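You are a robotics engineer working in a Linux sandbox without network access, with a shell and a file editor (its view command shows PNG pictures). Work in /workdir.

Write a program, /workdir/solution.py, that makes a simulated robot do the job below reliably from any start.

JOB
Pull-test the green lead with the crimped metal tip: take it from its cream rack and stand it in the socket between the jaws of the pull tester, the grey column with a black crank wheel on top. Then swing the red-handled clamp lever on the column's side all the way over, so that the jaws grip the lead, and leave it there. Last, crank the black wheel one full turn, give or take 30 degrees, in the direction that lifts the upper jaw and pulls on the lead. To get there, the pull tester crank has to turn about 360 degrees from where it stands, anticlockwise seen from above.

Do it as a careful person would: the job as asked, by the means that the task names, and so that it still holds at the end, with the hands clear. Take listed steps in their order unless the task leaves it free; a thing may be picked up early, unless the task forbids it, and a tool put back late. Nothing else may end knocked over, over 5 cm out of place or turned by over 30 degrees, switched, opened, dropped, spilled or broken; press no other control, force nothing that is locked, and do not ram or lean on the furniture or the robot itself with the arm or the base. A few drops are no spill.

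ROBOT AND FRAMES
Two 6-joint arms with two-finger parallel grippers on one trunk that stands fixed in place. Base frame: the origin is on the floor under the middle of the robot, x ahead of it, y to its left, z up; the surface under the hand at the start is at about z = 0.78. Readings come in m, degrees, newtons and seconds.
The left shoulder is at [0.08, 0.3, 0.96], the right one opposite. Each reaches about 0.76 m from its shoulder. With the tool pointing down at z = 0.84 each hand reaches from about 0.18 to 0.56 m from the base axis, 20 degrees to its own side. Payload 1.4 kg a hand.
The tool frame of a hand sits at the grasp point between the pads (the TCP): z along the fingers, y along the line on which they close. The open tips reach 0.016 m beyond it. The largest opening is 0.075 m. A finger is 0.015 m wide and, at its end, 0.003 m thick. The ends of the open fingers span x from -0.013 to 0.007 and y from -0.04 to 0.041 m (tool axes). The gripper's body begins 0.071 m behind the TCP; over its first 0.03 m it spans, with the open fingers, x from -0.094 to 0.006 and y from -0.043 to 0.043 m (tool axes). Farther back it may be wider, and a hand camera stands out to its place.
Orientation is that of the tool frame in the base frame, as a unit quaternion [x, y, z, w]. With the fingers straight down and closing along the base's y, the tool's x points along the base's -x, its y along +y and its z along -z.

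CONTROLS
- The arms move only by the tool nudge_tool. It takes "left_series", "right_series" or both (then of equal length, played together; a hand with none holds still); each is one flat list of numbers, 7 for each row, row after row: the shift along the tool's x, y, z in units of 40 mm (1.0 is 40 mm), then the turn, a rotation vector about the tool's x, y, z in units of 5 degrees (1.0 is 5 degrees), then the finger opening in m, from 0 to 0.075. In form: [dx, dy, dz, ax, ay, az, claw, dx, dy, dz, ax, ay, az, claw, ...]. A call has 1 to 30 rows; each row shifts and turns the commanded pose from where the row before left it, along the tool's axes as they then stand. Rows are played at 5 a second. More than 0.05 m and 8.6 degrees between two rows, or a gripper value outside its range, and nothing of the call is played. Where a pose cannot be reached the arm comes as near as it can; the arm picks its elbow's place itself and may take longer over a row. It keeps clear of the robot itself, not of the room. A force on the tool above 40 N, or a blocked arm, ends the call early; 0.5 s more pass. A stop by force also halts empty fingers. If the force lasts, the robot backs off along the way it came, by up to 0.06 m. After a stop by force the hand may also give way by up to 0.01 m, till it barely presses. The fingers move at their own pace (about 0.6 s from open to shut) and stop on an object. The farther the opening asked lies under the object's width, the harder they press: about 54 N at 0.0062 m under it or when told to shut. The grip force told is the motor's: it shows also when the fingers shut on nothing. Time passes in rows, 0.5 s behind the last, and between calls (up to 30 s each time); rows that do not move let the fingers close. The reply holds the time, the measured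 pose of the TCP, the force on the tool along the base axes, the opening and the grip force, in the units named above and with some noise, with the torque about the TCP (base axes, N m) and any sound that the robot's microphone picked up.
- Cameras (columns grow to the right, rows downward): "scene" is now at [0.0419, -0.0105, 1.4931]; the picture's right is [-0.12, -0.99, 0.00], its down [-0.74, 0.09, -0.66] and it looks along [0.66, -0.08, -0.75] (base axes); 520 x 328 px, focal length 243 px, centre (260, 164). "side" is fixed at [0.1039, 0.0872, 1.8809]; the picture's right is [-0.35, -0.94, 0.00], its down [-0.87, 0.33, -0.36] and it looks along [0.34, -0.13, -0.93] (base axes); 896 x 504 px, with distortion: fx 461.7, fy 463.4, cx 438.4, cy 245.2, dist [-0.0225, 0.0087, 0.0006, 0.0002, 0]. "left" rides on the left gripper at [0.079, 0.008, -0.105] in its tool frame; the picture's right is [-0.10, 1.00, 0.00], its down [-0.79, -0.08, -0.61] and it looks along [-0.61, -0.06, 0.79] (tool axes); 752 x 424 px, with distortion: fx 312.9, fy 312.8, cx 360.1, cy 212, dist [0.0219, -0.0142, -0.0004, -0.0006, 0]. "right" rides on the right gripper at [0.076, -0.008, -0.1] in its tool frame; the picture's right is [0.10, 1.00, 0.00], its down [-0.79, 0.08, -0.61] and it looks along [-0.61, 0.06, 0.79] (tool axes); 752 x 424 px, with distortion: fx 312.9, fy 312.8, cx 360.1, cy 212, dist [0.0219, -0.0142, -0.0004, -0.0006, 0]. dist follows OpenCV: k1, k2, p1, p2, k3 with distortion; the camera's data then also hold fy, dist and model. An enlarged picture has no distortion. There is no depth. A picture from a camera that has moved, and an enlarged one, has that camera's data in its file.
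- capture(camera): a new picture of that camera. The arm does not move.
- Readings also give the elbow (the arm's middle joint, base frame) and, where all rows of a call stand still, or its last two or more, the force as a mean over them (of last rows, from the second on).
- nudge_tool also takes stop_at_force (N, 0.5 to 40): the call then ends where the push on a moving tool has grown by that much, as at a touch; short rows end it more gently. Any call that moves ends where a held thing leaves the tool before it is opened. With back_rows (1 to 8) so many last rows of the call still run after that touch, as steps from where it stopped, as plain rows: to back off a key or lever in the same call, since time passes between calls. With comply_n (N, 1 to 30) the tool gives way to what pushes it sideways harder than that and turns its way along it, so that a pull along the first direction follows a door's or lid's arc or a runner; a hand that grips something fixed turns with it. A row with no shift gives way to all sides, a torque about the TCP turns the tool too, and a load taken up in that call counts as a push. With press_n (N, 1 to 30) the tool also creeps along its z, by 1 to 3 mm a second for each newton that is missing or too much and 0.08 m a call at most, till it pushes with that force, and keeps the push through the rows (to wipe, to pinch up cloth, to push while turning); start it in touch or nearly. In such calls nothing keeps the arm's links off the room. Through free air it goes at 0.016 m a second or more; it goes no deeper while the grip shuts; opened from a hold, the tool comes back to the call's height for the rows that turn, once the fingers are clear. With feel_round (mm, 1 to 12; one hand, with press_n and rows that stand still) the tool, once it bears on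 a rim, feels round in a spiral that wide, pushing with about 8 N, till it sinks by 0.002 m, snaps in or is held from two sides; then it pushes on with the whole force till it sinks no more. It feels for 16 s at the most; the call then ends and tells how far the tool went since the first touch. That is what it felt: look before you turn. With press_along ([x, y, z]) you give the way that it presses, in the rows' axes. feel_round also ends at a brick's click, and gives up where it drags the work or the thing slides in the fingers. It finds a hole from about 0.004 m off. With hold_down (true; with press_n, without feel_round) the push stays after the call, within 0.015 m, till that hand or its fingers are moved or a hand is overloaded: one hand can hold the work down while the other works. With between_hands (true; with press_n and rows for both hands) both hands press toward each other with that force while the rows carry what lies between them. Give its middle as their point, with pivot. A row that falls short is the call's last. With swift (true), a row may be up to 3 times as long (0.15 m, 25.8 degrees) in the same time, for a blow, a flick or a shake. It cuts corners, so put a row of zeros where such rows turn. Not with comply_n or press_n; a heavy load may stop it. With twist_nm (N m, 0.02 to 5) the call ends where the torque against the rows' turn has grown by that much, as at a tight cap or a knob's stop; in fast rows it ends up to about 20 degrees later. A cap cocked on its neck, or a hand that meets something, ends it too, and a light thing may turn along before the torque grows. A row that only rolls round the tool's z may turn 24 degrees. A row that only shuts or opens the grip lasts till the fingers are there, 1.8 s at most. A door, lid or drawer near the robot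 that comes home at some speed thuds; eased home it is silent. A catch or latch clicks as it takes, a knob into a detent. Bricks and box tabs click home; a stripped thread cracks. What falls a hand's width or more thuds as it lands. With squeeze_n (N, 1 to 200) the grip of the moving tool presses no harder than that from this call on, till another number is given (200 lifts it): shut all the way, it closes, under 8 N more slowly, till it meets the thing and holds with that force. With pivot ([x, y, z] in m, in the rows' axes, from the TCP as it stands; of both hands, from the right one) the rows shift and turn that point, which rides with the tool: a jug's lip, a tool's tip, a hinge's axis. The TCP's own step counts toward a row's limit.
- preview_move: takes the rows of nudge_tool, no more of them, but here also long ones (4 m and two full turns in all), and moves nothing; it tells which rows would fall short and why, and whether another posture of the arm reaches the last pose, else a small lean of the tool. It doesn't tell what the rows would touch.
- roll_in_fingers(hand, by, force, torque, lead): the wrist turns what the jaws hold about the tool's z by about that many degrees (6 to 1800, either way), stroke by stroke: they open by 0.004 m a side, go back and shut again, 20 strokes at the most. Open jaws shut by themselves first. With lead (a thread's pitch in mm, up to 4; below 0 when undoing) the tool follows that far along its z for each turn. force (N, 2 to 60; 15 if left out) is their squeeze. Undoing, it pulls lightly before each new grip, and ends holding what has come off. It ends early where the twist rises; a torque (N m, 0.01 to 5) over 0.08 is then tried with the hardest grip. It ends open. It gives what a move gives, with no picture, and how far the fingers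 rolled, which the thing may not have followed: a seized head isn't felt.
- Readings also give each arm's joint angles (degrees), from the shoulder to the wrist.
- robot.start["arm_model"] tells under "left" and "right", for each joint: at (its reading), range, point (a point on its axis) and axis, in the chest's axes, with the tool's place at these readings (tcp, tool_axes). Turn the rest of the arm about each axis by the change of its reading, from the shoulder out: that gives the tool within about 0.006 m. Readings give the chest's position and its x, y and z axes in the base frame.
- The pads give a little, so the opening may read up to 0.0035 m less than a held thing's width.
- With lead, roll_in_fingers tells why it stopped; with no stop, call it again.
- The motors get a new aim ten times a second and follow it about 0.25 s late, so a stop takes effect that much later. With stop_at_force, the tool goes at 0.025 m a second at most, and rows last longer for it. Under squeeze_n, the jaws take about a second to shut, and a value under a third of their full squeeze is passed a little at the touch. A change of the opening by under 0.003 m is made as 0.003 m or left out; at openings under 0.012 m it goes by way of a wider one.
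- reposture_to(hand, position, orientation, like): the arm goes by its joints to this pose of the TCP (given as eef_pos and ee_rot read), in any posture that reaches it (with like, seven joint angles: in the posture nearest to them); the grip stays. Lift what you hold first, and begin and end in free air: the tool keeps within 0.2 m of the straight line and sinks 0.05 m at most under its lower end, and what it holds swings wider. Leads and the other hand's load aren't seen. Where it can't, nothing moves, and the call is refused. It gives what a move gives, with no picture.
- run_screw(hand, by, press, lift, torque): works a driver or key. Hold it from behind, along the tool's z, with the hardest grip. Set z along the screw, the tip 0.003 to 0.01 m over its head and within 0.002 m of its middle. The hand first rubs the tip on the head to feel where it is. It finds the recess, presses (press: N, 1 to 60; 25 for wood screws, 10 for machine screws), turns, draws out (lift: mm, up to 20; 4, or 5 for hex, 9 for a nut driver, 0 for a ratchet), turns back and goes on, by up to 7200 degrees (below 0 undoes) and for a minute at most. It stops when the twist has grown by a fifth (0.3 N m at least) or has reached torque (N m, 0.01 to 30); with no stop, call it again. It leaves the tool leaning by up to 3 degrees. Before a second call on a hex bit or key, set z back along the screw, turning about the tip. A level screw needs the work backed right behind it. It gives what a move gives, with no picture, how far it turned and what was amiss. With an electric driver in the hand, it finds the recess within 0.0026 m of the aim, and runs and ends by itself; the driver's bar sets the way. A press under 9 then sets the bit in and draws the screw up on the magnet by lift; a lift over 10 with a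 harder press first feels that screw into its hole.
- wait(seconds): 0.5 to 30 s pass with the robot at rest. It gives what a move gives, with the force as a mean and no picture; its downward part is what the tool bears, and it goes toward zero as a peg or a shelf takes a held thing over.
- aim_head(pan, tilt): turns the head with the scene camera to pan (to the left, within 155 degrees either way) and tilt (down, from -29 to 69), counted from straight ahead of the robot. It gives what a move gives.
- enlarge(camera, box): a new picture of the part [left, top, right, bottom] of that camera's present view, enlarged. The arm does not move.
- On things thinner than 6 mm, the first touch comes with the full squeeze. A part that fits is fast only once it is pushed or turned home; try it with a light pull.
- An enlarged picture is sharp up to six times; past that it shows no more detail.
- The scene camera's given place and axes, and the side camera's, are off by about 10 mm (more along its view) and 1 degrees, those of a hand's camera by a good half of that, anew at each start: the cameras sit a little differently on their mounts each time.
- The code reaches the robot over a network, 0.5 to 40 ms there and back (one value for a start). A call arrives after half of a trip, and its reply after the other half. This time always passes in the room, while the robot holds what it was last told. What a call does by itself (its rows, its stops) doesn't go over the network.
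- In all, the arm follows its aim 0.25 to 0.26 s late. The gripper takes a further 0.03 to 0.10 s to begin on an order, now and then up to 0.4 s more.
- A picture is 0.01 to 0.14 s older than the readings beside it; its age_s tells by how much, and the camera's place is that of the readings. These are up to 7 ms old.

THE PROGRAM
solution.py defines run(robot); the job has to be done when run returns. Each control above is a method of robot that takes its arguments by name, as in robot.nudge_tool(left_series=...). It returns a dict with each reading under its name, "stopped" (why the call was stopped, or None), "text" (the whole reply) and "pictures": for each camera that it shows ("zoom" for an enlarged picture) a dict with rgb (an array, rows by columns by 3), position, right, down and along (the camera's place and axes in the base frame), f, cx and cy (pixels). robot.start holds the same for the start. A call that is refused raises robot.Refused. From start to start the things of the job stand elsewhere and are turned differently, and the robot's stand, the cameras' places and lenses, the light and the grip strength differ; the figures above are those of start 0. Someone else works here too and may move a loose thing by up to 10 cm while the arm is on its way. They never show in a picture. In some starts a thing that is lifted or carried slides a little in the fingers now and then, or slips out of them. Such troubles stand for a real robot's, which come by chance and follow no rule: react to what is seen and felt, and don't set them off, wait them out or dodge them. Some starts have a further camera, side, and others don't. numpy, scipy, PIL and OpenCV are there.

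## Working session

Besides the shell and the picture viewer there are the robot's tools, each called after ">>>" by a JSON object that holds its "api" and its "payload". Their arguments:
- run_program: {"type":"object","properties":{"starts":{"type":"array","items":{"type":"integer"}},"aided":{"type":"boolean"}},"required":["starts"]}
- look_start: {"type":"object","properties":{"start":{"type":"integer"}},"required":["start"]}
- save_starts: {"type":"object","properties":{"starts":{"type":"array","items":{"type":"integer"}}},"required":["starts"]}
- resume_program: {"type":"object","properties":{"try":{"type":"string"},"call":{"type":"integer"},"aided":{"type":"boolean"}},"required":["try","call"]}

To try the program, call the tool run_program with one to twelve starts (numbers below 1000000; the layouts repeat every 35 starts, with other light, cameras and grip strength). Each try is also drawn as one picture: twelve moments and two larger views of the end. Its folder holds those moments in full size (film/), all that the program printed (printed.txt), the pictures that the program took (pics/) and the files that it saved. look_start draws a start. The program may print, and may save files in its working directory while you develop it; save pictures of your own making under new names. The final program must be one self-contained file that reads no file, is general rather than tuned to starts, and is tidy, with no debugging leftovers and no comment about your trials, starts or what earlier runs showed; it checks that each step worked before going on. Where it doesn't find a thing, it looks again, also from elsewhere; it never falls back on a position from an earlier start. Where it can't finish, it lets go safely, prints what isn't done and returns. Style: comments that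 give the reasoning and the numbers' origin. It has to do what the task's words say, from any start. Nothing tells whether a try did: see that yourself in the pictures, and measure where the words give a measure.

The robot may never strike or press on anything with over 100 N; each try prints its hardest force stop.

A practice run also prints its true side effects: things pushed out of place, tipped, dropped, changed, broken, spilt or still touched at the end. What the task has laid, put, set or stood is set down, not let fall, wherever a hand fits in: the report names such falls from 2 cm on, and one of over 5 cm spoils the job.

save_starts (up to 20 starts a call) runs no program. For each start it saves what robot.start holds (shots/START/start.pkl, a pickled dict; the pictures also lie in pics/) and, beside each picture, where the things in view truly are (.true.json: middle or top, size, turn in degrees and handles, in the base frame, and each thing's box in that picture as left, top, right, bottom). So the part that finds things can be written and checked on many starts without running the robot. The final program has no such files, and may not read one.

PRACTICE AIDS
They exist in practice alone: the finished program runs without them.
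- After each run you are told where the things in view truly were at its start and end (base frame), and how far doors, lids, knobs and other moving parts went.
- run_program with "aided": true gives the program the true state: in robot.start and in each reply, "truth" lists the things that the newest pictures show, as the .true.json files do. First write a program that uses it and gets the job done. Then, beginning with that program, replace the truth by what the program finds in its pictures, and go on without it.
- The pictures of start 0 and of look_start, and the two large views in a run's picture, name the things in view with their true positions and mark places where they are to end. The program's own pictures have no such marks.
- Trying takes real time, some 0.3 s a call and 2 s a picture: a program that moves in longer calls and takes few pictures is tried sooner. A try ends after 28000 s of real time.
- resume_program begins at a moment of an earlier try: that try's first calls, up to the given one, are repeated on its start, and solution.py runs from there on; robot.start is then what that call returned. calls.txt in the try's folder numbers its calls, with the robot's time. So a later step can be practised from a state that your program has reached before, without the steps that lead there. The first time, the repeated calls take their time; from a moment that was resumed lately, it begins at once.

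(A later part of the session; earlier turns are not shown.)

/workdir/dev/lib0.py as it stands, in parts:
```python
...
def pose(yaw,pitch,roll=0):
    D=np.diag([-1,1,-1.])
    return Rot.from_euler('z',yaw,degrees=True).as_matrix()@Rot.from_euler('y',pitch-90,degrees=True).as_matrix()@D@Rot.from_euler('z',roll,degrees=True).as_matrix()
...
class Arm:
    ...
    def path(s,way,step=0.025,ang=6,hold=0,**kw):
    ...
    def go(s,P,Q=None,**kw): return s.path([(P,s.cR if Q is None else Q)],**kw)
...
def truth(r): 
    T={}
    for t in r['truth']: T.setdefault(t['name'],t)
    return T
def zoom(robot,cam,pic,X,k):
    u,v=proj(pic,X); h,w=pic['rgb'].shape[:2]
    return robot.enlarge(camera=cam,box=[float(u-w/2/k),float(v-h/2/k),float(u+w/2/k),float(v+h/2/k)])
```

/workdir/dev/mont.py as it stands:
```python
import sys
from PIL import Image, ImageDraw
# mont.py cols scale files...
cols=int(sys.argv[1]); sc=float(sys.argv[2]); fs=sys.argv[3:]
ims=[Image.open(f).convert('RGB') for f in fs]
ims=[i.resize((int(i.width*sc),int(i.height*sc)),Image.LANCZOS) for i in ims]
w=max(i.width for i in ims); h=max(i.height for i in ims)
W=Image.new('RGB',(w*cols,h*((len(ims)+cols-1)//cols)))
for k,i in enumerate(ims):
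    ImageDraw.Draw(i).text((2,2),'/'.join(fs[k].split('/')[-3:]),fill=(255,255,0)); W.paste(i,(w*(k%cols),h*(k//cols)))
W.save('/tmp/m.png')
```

View /tmp/m1.png

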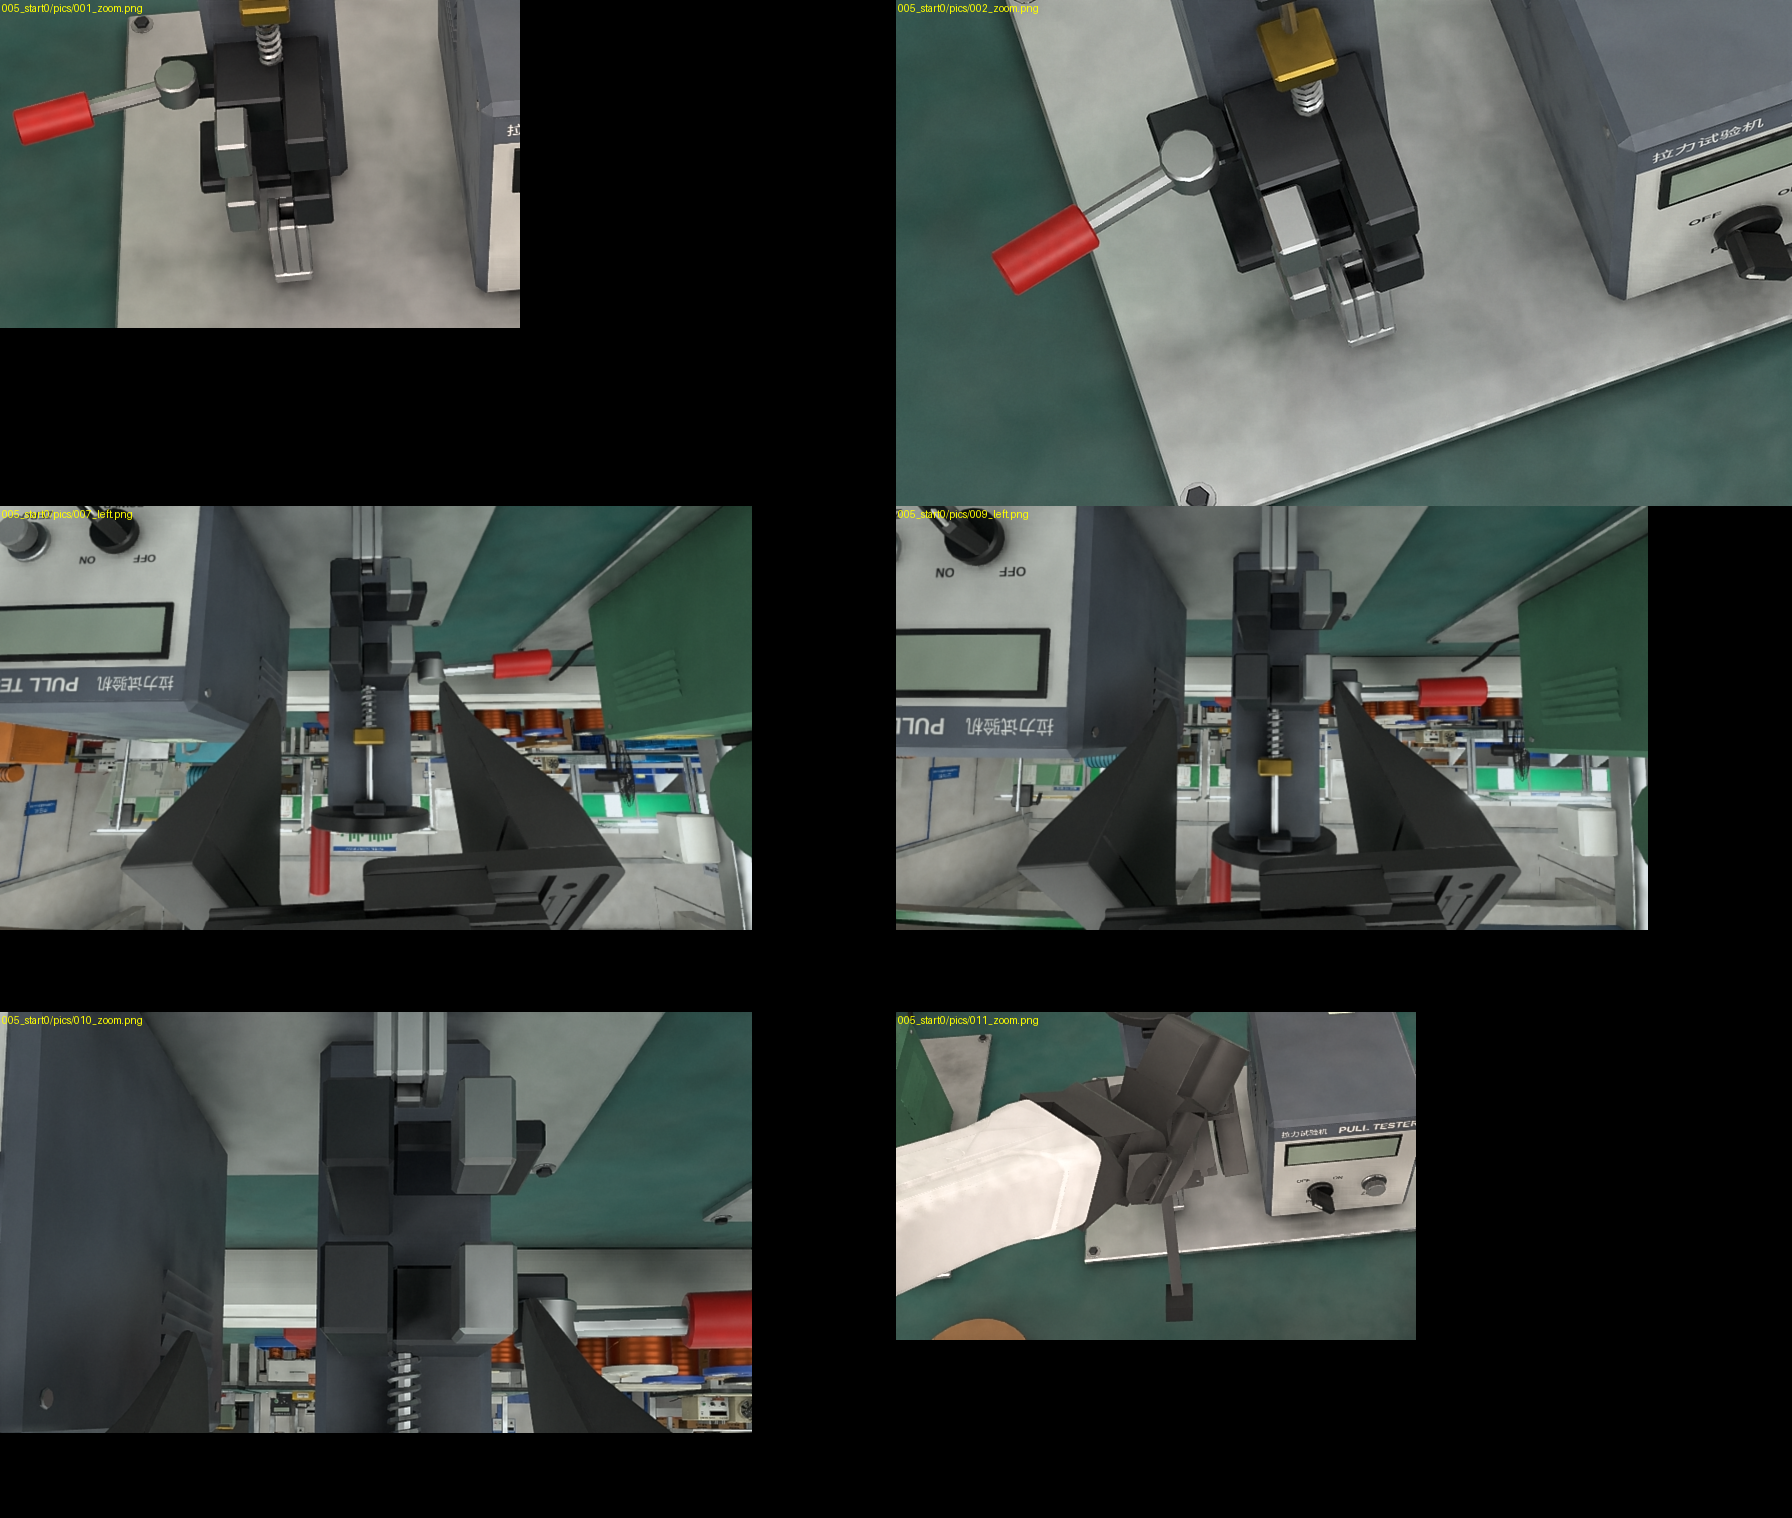

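View /tmp/m.png

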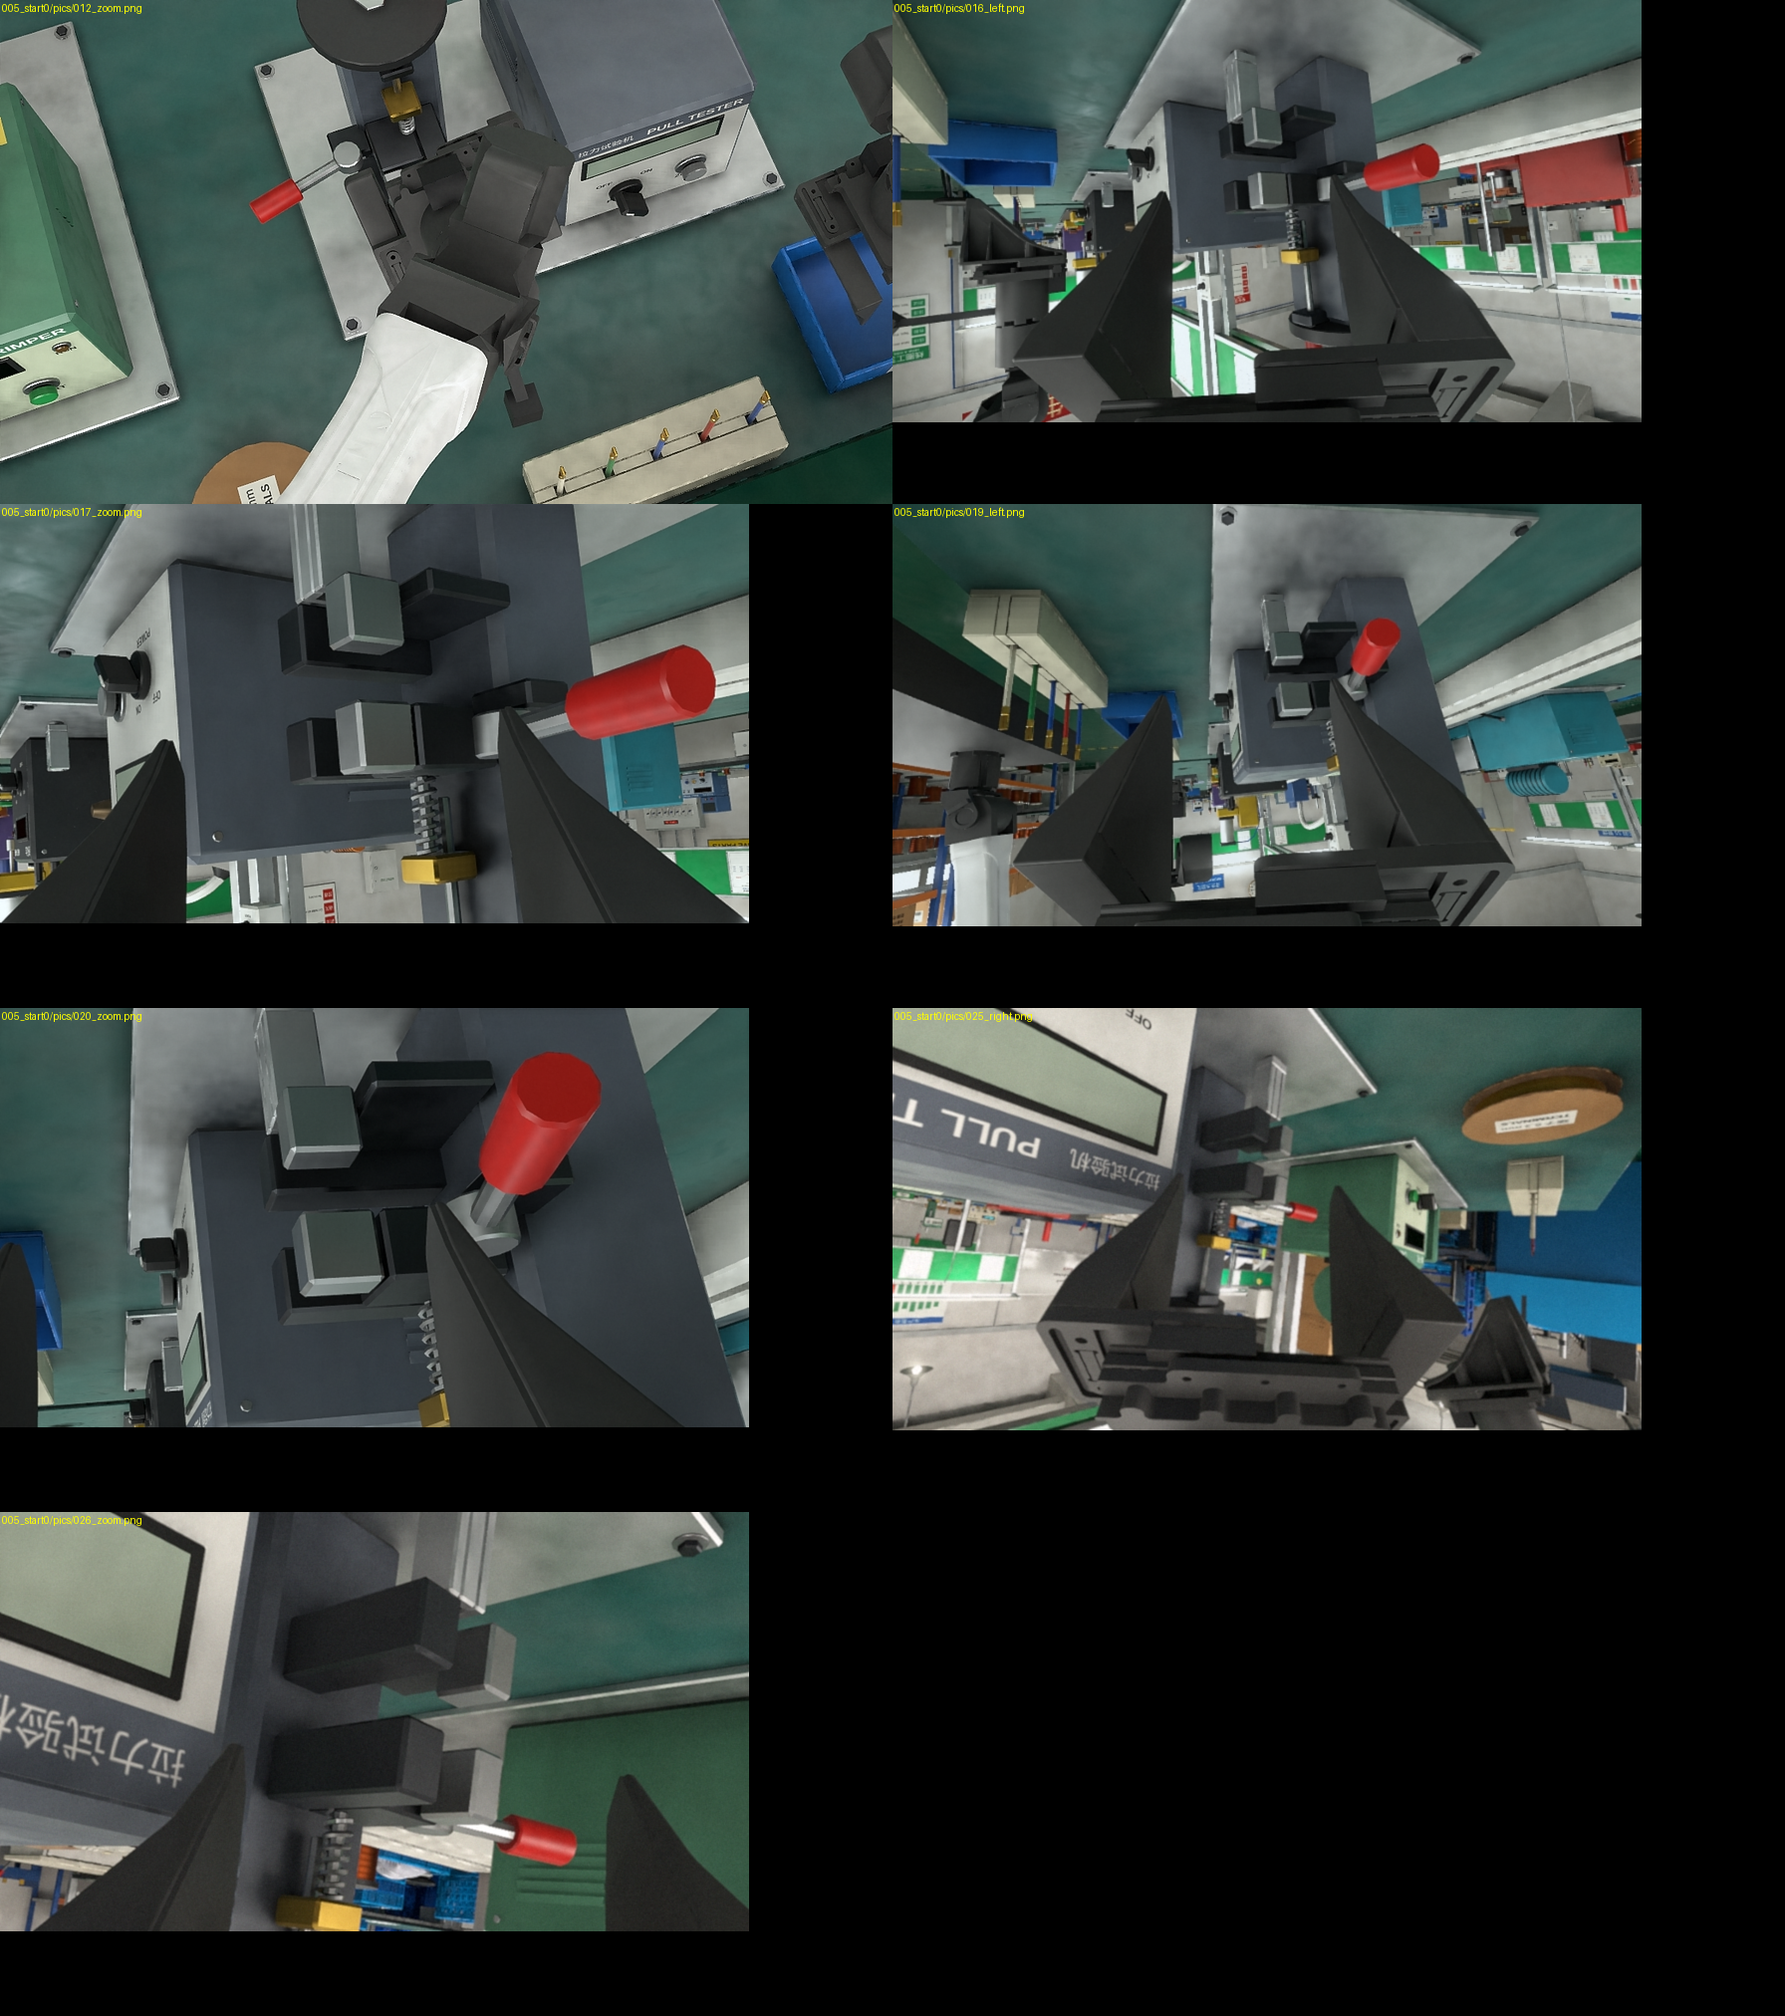

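```bash
cd /workdir; cat > dev/e2.py <<'E'
def run(robot):
    T=truth(robot.start); S=np.array(T['pull tester lead socket']['top']); G=np.array(T['crimped lead']['centre'])
    L=Arm(robot,'left'); R=Arm(robot,'right')
    L.go([0.31,0.28,0.99],pose(0,80))
    L.go(G+[-0.0,0.02,0.12],pose(0,55))
    L.go(G+[-0.025,0,0.085],pose(0,55),hold=2)
    p=robot.capture(camera='left')['pictures']['left']
    zoom(robot,'left',p,G+[0,0,0.045],5)
    R.go([0.31,-0.28,0.99],pose(0,80))
    R.go(G+[-0.02,-0.13,0.11],pose(90,55),hold=2)
    p=robot.capture(camera='right')['pictures']['right']
    zoom(robot,'right',p,L.p+[0,0,0.0],2.2)
    zoom(robot,'right',p,G+[0,0,0.045],6)
    R.go([0.31,-0.28,0.99],pose(0,80))
    L.go(G+[-0.0,0.02,0.12],pose(0,55))
    L.claw=0.005
    L.go([0.40,0.05,1.1],pose(-90,0+20,0),hold=2)
    L.go([0.40,0.05,1.1],pose(-90,20,-90),hold=2)
    zoom(robot,'scene',robot.start['pictures']['scene'],L.p+[0,0.06,0.0],3)
    zoom(robot,'side',robot.start['pictures']['side'],L.p+[0,0.06,0.0],4)
    p=robot.capture(camera='left')['pictures']['left']
E
cat dev/lib0.py dev/e2.py > solution.py
python3 - <<'E'
from PIL import Image
import os
ss=[0,1,2,3,4,5,6,7,9,10,11,14]
W=Image.new('RGB',(300*4,200*3))
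for i,s in enumerate(ss): W.paste(Image.open(f'/workdir/shots/{s}/pics/000_left.png').crop((210,130,510,330)),(300*(i%4),200*(i//4)))
W.save('/tmp/m1.png')
E
```

```text
(no output)
```

>>> {"api": "run_program", "payload": {"starts": [2], "aided": true}}

```text
start 2: the program ran to its end; ended at 25 s after 17 calls; force stops 0; side effects: puller clamp was not taken as far as it goes; picture: runs/006_start2/film.png
truly, at the start (base frame, m): crimped lead middle [0.38, -0.04, 0.847], turned -180.0 degrees; pull tester lead socket top [0.51, 0.02, 0.8], turned -90.0 degrees; pull tester clamp lever middle [0.541, 0.106, 0.91], turned to 0.0 degrees (shut 0.0, open 70.0); pull tester crank middle [0.605, 0.015, 1.032], turned to -0.0 degrees (shut 0.0, open 360.0); parts bin middle [0.33, -0.33, 0.802], turned -90.0 degrees; terminal reel middle [0.33, 0.22, 0.791], turned -1.0 degrees; bare lead middle [0.33, 0.42, 0.847], turned 0.0 degrees; crimped lead middle [0.38, -0.16, 0.847], turned 180.0 degrees; crimping machine start button middle [0.471, 0.349, 0.843], slid to -0.0 (shut 0.0, open 0.004); crimped lead middle [0.38, -0.12, 0.847], turned 180.0 degrees; pull tester zero button middle [0.471, -0.195, 0.843], slid to -0.0 (shut 0.0, open 0.004); bare lead middle [0.33, 0.5, 0.847], turned 0.0 degrees; lead rack middle [0.33, 0.5, 0.804], turned -90.0 degrees; sleeved lead middle [0.33, -0.52, 0.847], turned 0.0 degrees; crimped lead middle [0.38, -0.08, 0.847], turned 180.0 degrees; pull tester power switch middle [0.468, -0.137, 0.84], turned to -0.0 degrees (shut 0.0, open 90.0)
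truly, at the end (base frame, m): crimped lead middle [0.38, -0.04, 0.847], turned -180.0 degrees; pull tester lead socket top [0.51, 0.02, 0.8], turned -90.0 degrees; pull tester clamp lever middle [0.541, 0.106, 0.91], turned to 0.0 degrees (shut 0.0, open 70.0); pull tester crank middle [0.605, 0.015, 1.032], turned to -0.0 degrees (shut 0.0, open 360.0); crimped lead middle [0.38, -0.16, 0.847], turned 180.0 degrees; parts bin middle [0.33, -0.33, 0.802], turned -90.0 degrees; pull tester lead nut middle [0.557, 0.02, 0.961], slid to -0.0 (shut 0.0, open 0.04); crimped lead middle [0.38, -0.12, 0.847], turned 180.0 degrees; pull tester upper jaw middle [0.511, 0.042, 0.907], slid to 0.0 (shut 0.0, open 0.018); pull tester zero button middle [0.471, -0.195, 0.843], slid to -0.0 (shut 0.0, open 0.004); pull tester pulling head middle [0.541, 0.019, 0.907], slid to 0.0 (shut 0.0, open 0.042); crimped lead middle [0.38, -0.08, 0.847], turned 180.0 degrees; pull tester power switch middle [0.468, -0.137, 0.84], turned to -0.0 degrees (shut 0.0, open 90.0); crimped lead middle [0.38, 0.0, 0.847], turned 180.0 degrees; pull tester lower jaw middle [0.511, 0.042, 0.859], slid to 0.0 (shut 0.0, open 0.018); lead rack middle [0.38, -0.08, 0.804], turned 90.0 degrees
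truly, parts that move: pull tester clamp lever turns from 0 (shut) to 70 (open) degrees: 0 at the start, 0 to 0 on the way, 0 at the end; pull tester crank turns from 0 (shut) to 360 (open) degrees: -0 at the start, -0 to -0 on the way, -0 at the end; crimping machine start button slides from 0 (shut) to 4 (open) mm: -0 at the start, -0 to -0 on the way, -0 at the end; pull tester zero button slides from 0 (shut) to 4 (open) mm: -0 at the start, -0 to -0 on the way, -0 at the end; pull tester power switch turns from 0 (shut) to 90 (open) degrees: -0 at the start, -0 to -0 on the way, -0 at the end; pull tester upper jaw slides from 0 (shut) to 18 (open) mm: 0 at the start, 0 to 0 on the way, 0 at the end; pull tester pulling head slides from 0 (shut) to 42 (open) mm: 0 at the start, 0 to 0 on the way, 0 at the end; pull tester lower jaw slides from 0 (shut) to 18 (open) mm: 0 at the start, 0 to 0 on the way, 0 at the end
left t 1.6 cmd [0.31 0.28 0.99] err mm [-1.1  0.6 -4. ] deg [-0.3  0.7 -0.1] F [-0.1  1.  -2.7] w 0.075 q [4.0, -4.0, 0.0, 106.2, 68.4, 90.3, 3.8]
left t 4.7 cmd [ 0.38  -0.02   0.967] err mm [-3.3  2.8  0.4] deg [-0.1  0.4 -0.4] F [-4.4  7.  -3.2] w 0.075 q [50.7, 23.9, 0.0, 80.9, 51.5, 115.8, 44.9]
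left t 6.0 cmd [ 0.355 -0.04   0.932] err mm [-0.5 -0.8  4.9] deg [-0.8  0.1 -0.5] F [-0.1  0.3  1.6] w 0.075 q [55.2, 25.4, 0.0, 85.6, 46.5, 117.4, 49.4]
right t 7.6 cmd [ 0.31 -0.28  0.99] err mm [-1.2  0.3 -3.7] deg [0.3 0.4 0.4] F [-1.1 -0.9 -2.3] w 0.075 q [4.2, -4.2, 0.0, 106.3, 68.3, 90.3, 3.9]
right t 11.7 cmd [ 0.36  -0.17   0.957] err mm [-0.8 -1.8 -0.6] deg [ 0.1 -0.4 -0.4] F [-2.7 -0.5 -1.6] w 0.075 q [13.0, 5.0, 0.0, 106.1, 59.3, 56.2, -73.8]
right t 15.5 cmd [ 0.31 -0.28  0.99] err mm [-1.8  0.4 -1.4] deg [ 0.5 -0.2  0.8] F [-2.   1.4 -1.5] w 0.075 q [4.2, -4.8, 0.0, 106.3, 68.3, 90.1, 3.5]
left t 16.4 cmd [ 0.38  -0.02   0.967] err mm [-1.2  0.9 -7.9] deg [0.7 0.4 0.1] F [-3.8  3.1 -3.1] w 0.075 q [50.9, 25.3, 0.0, 80.7, 51.0, 116.5, 45.3]
left t 20.6 cmd [0.4  0.05 1.1 ] err mm [-0.9 -1.2  1.2] deg [ 0.2 -0.3  0.5] F [-4.3 -0.7 -2.2] w 0.005 q [18.1, 7.9, 0.0, 88.1, 42.9, 27.3, -45.9]
left t 24.5 cmd [0.4  0.05 1.1 ] err mm [ 0.  -0.6  1.9] deg [ 0.5 -0.9  0.2] F [1.1 0.7 0.8] w 0.005 q [13.9, 18.0, 0.0, 83.2, 45.3, 24.8, 35.3]
```

View /tmp/m1.png

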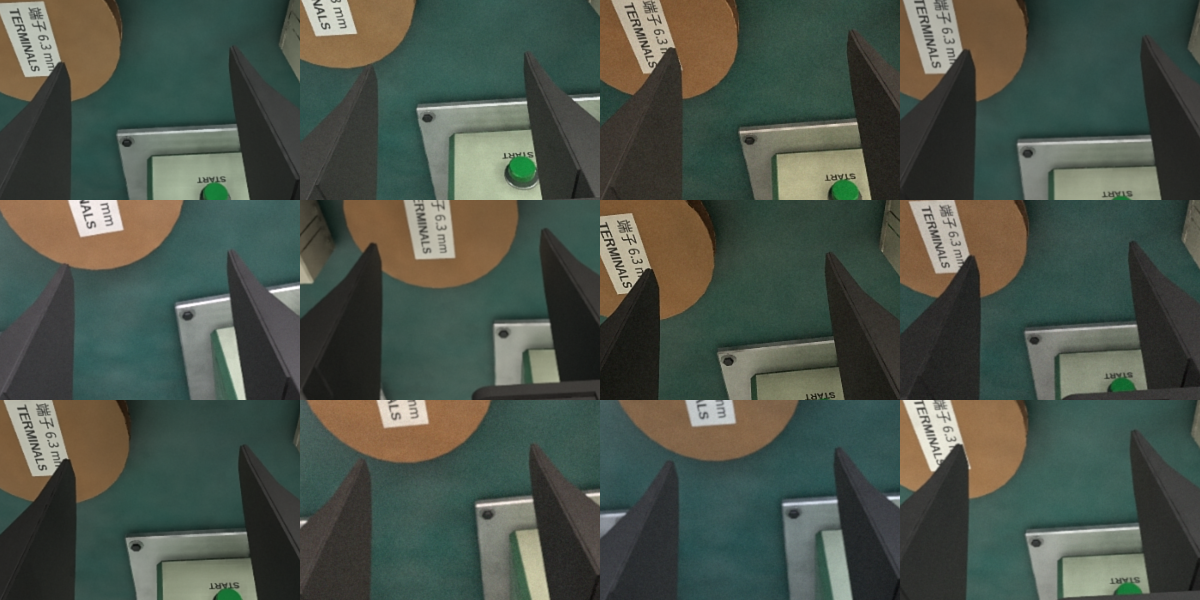

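```bash
cd /workdir; python3 dev/mont.py 2 1 $(ls runs/006_start2/pics/*.png | tail -n +5)
```

```text
(no output)
```

View /tmp/m.png

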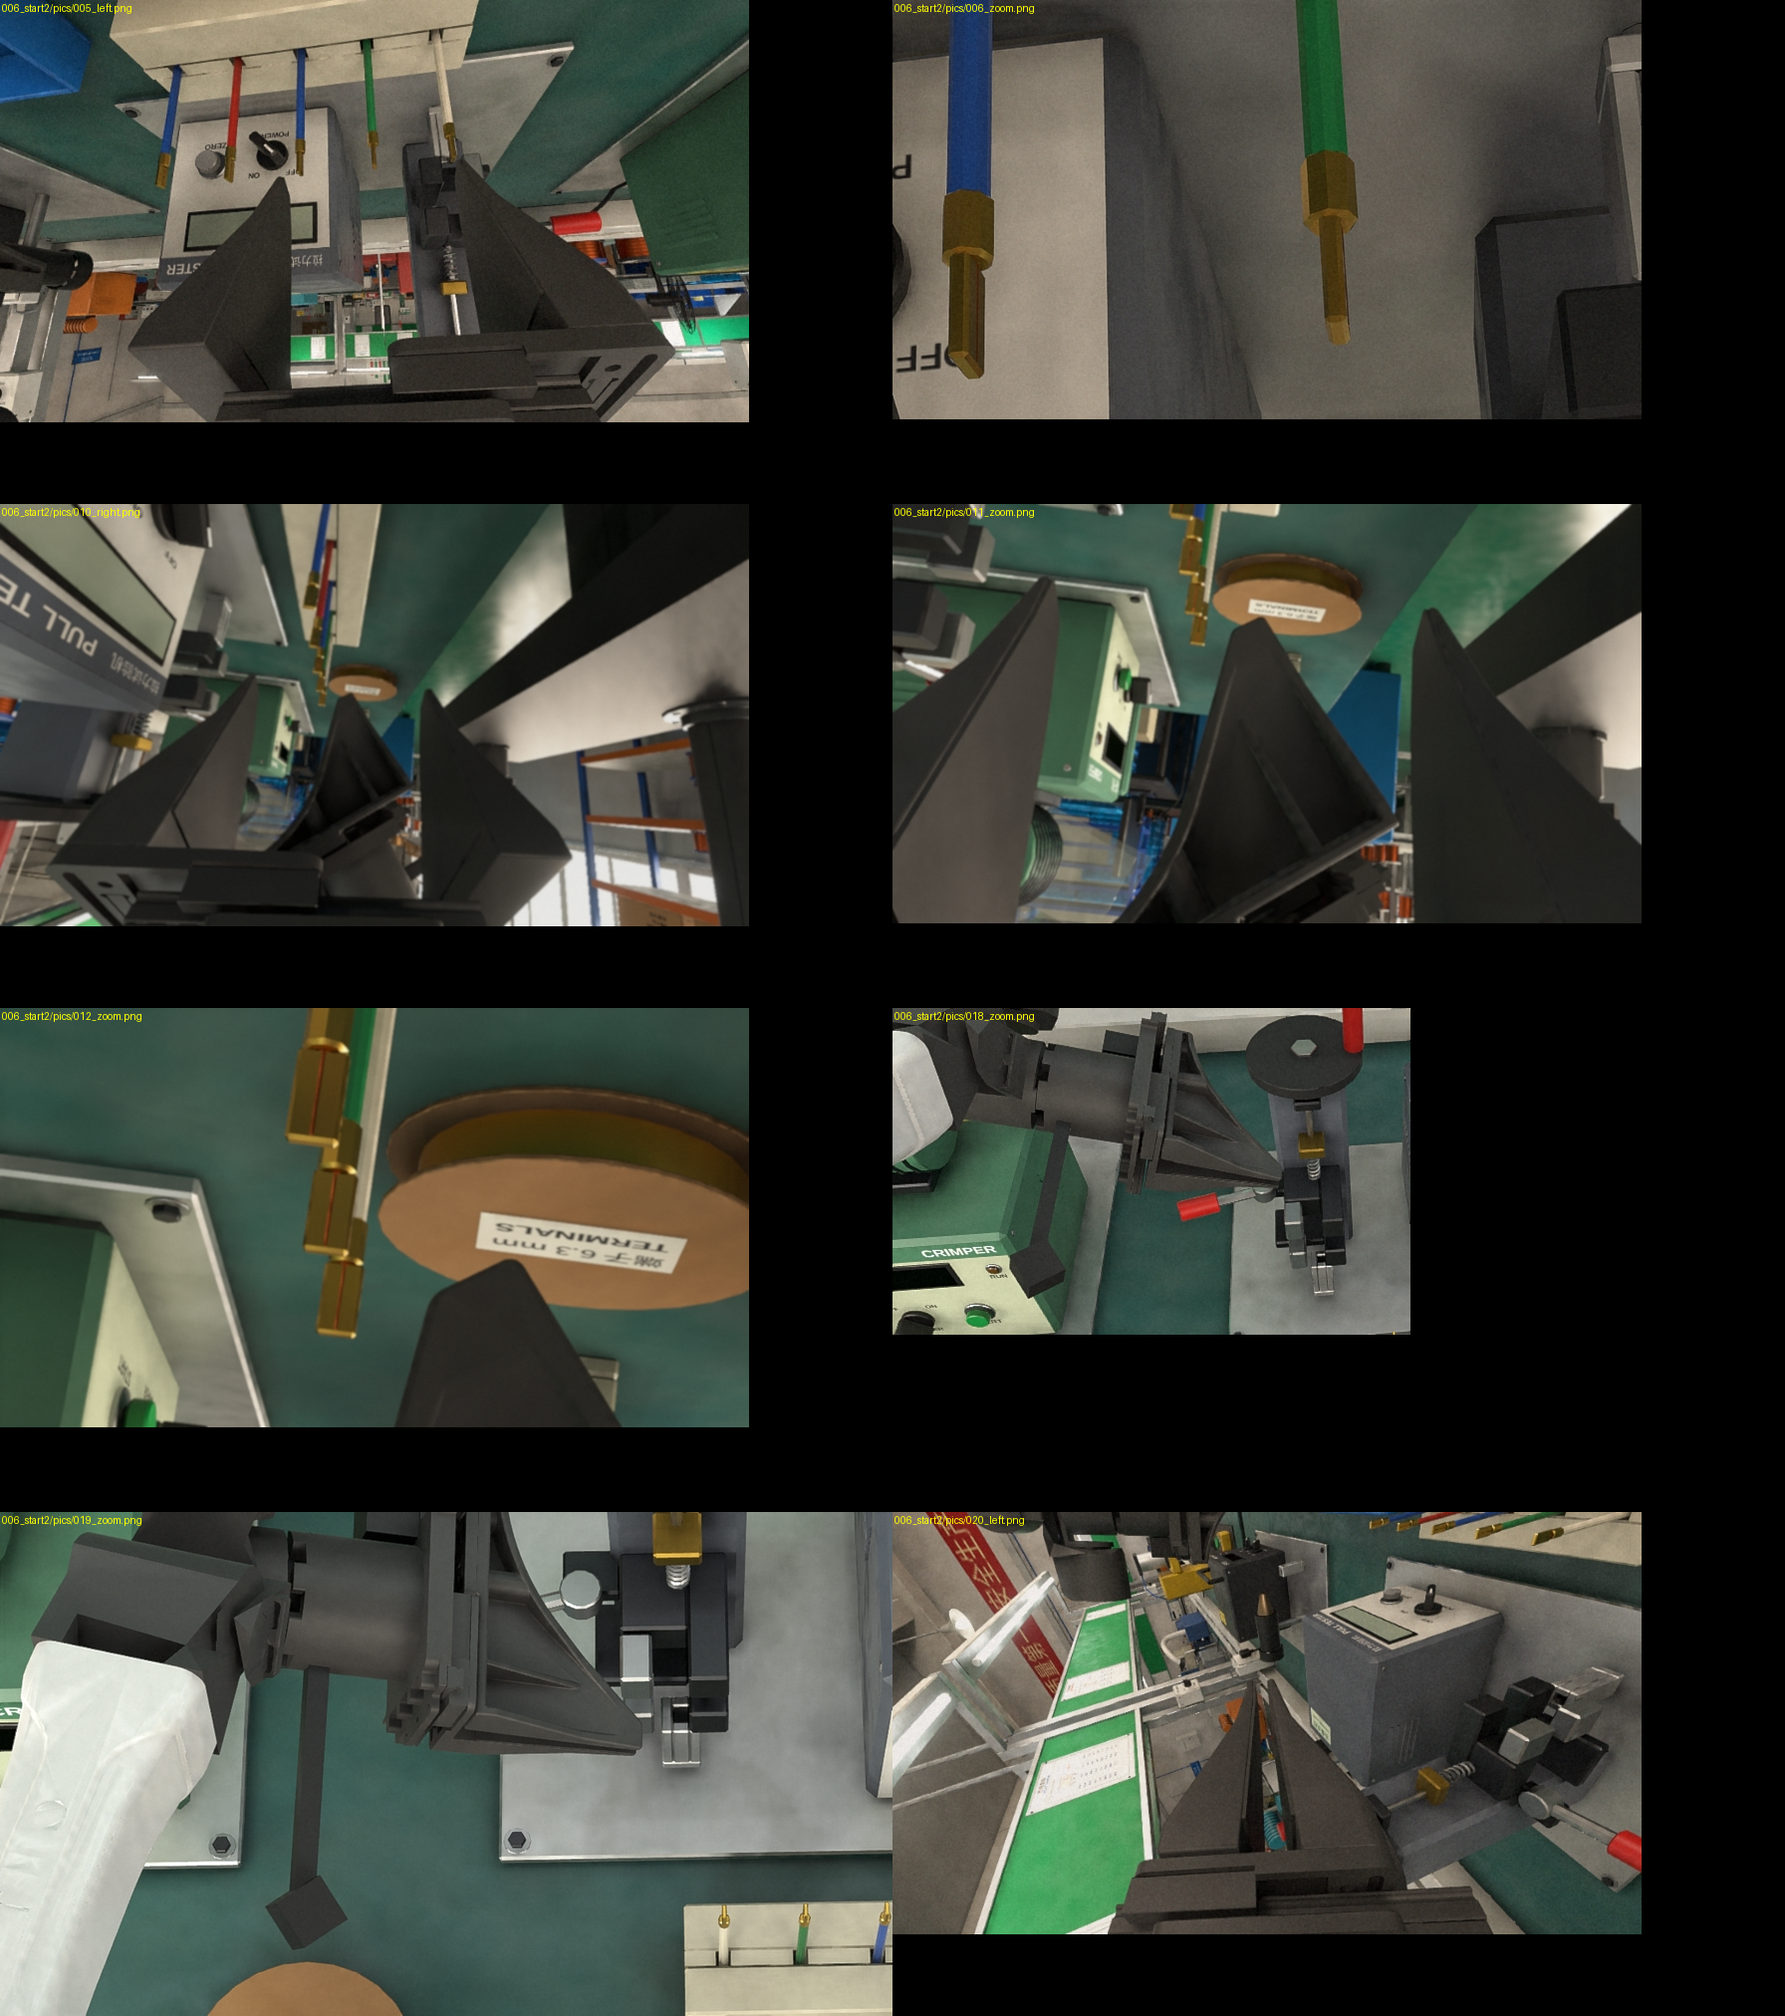

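```bash
cd /workdir; cat > dev/crop.py <<'E'
import numpy as np, cv2, json
def load(path):
    im=cv2.imread(path+'.png')[:,:,::-1].copy(); d=json.load(open(path+'.json'))
    p={k:(np.array(v) if isinstance(v,list) else v) for k,v in d.items()}; p['rgb']=im; return p
def crop(im,box,k,gamma=0.6,step=20):
    x0,y0,x1,y1=box
    c=cv2.resize(im[y0:y1,x0:x1],None,fx=k,fy=k,interpolation=cv2.INTER_CUBIC)
    c=(255*(c/255.)**gamma).astype(np.uint8)
    for x in range((x0//step+1)*step,x1,step):
        X=int((x-x0+.5)*k); cv2.putText(c,str(x),(X-12,12),0,0.4,(255,255,0),1)
        for y in range((y0//step+1)*step,y1,step):
            Y=int((y-y0+.5)*k); cv2.drawMarker(c,(X,Y),(0,255,255),cv2.MARKER_CROSS,4,1)
    for y in range((y0//step+1)*step,y1,step): cv2.putText(c,str(y),(0,int((y-y0+.5)*k)+4),0,0.4,(255,255,0),1)
    return c
def save(ims,path='/tmp/m.png',cols=99):
    rows=[]
    for i in range(0,len(ims),cols):
        r=ims[i:i+cols]; h=max(a.shape[0] for a in r); rows.append(np.hstack([np.pad(a,((0,h-a.shape[0]),(0,4),(0,0))) for a in r]))
    w=max(r.shape[1] for r in rows)
    cv2.imwrite(path,np.vstack([np.pad(r,((0,4),(0,w-r.shape[1]),(0,0))) for r in rows])[:,:,::-1])
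E
python3 - <<'E'
import sys; sys.path.insert(0,'/workdir/dev')
from crop import *
b='/workdir/runs/005_start0/pics/'
save([crop(load(b+'010_zoom')['rgb'],(300,0,600,420),2.5),crop(load(b+'017_zoom')['rgb'],(260,0,600,420),2.5)])
save([crop(load(b+'001_zoom')['rgb'],(140,0,360,300),3.5),crop(load(b+'002_zoom')['rgb'],(240,0,550,360),3)],'/tmp/m1.png')
E
```

```text
(no output)
```

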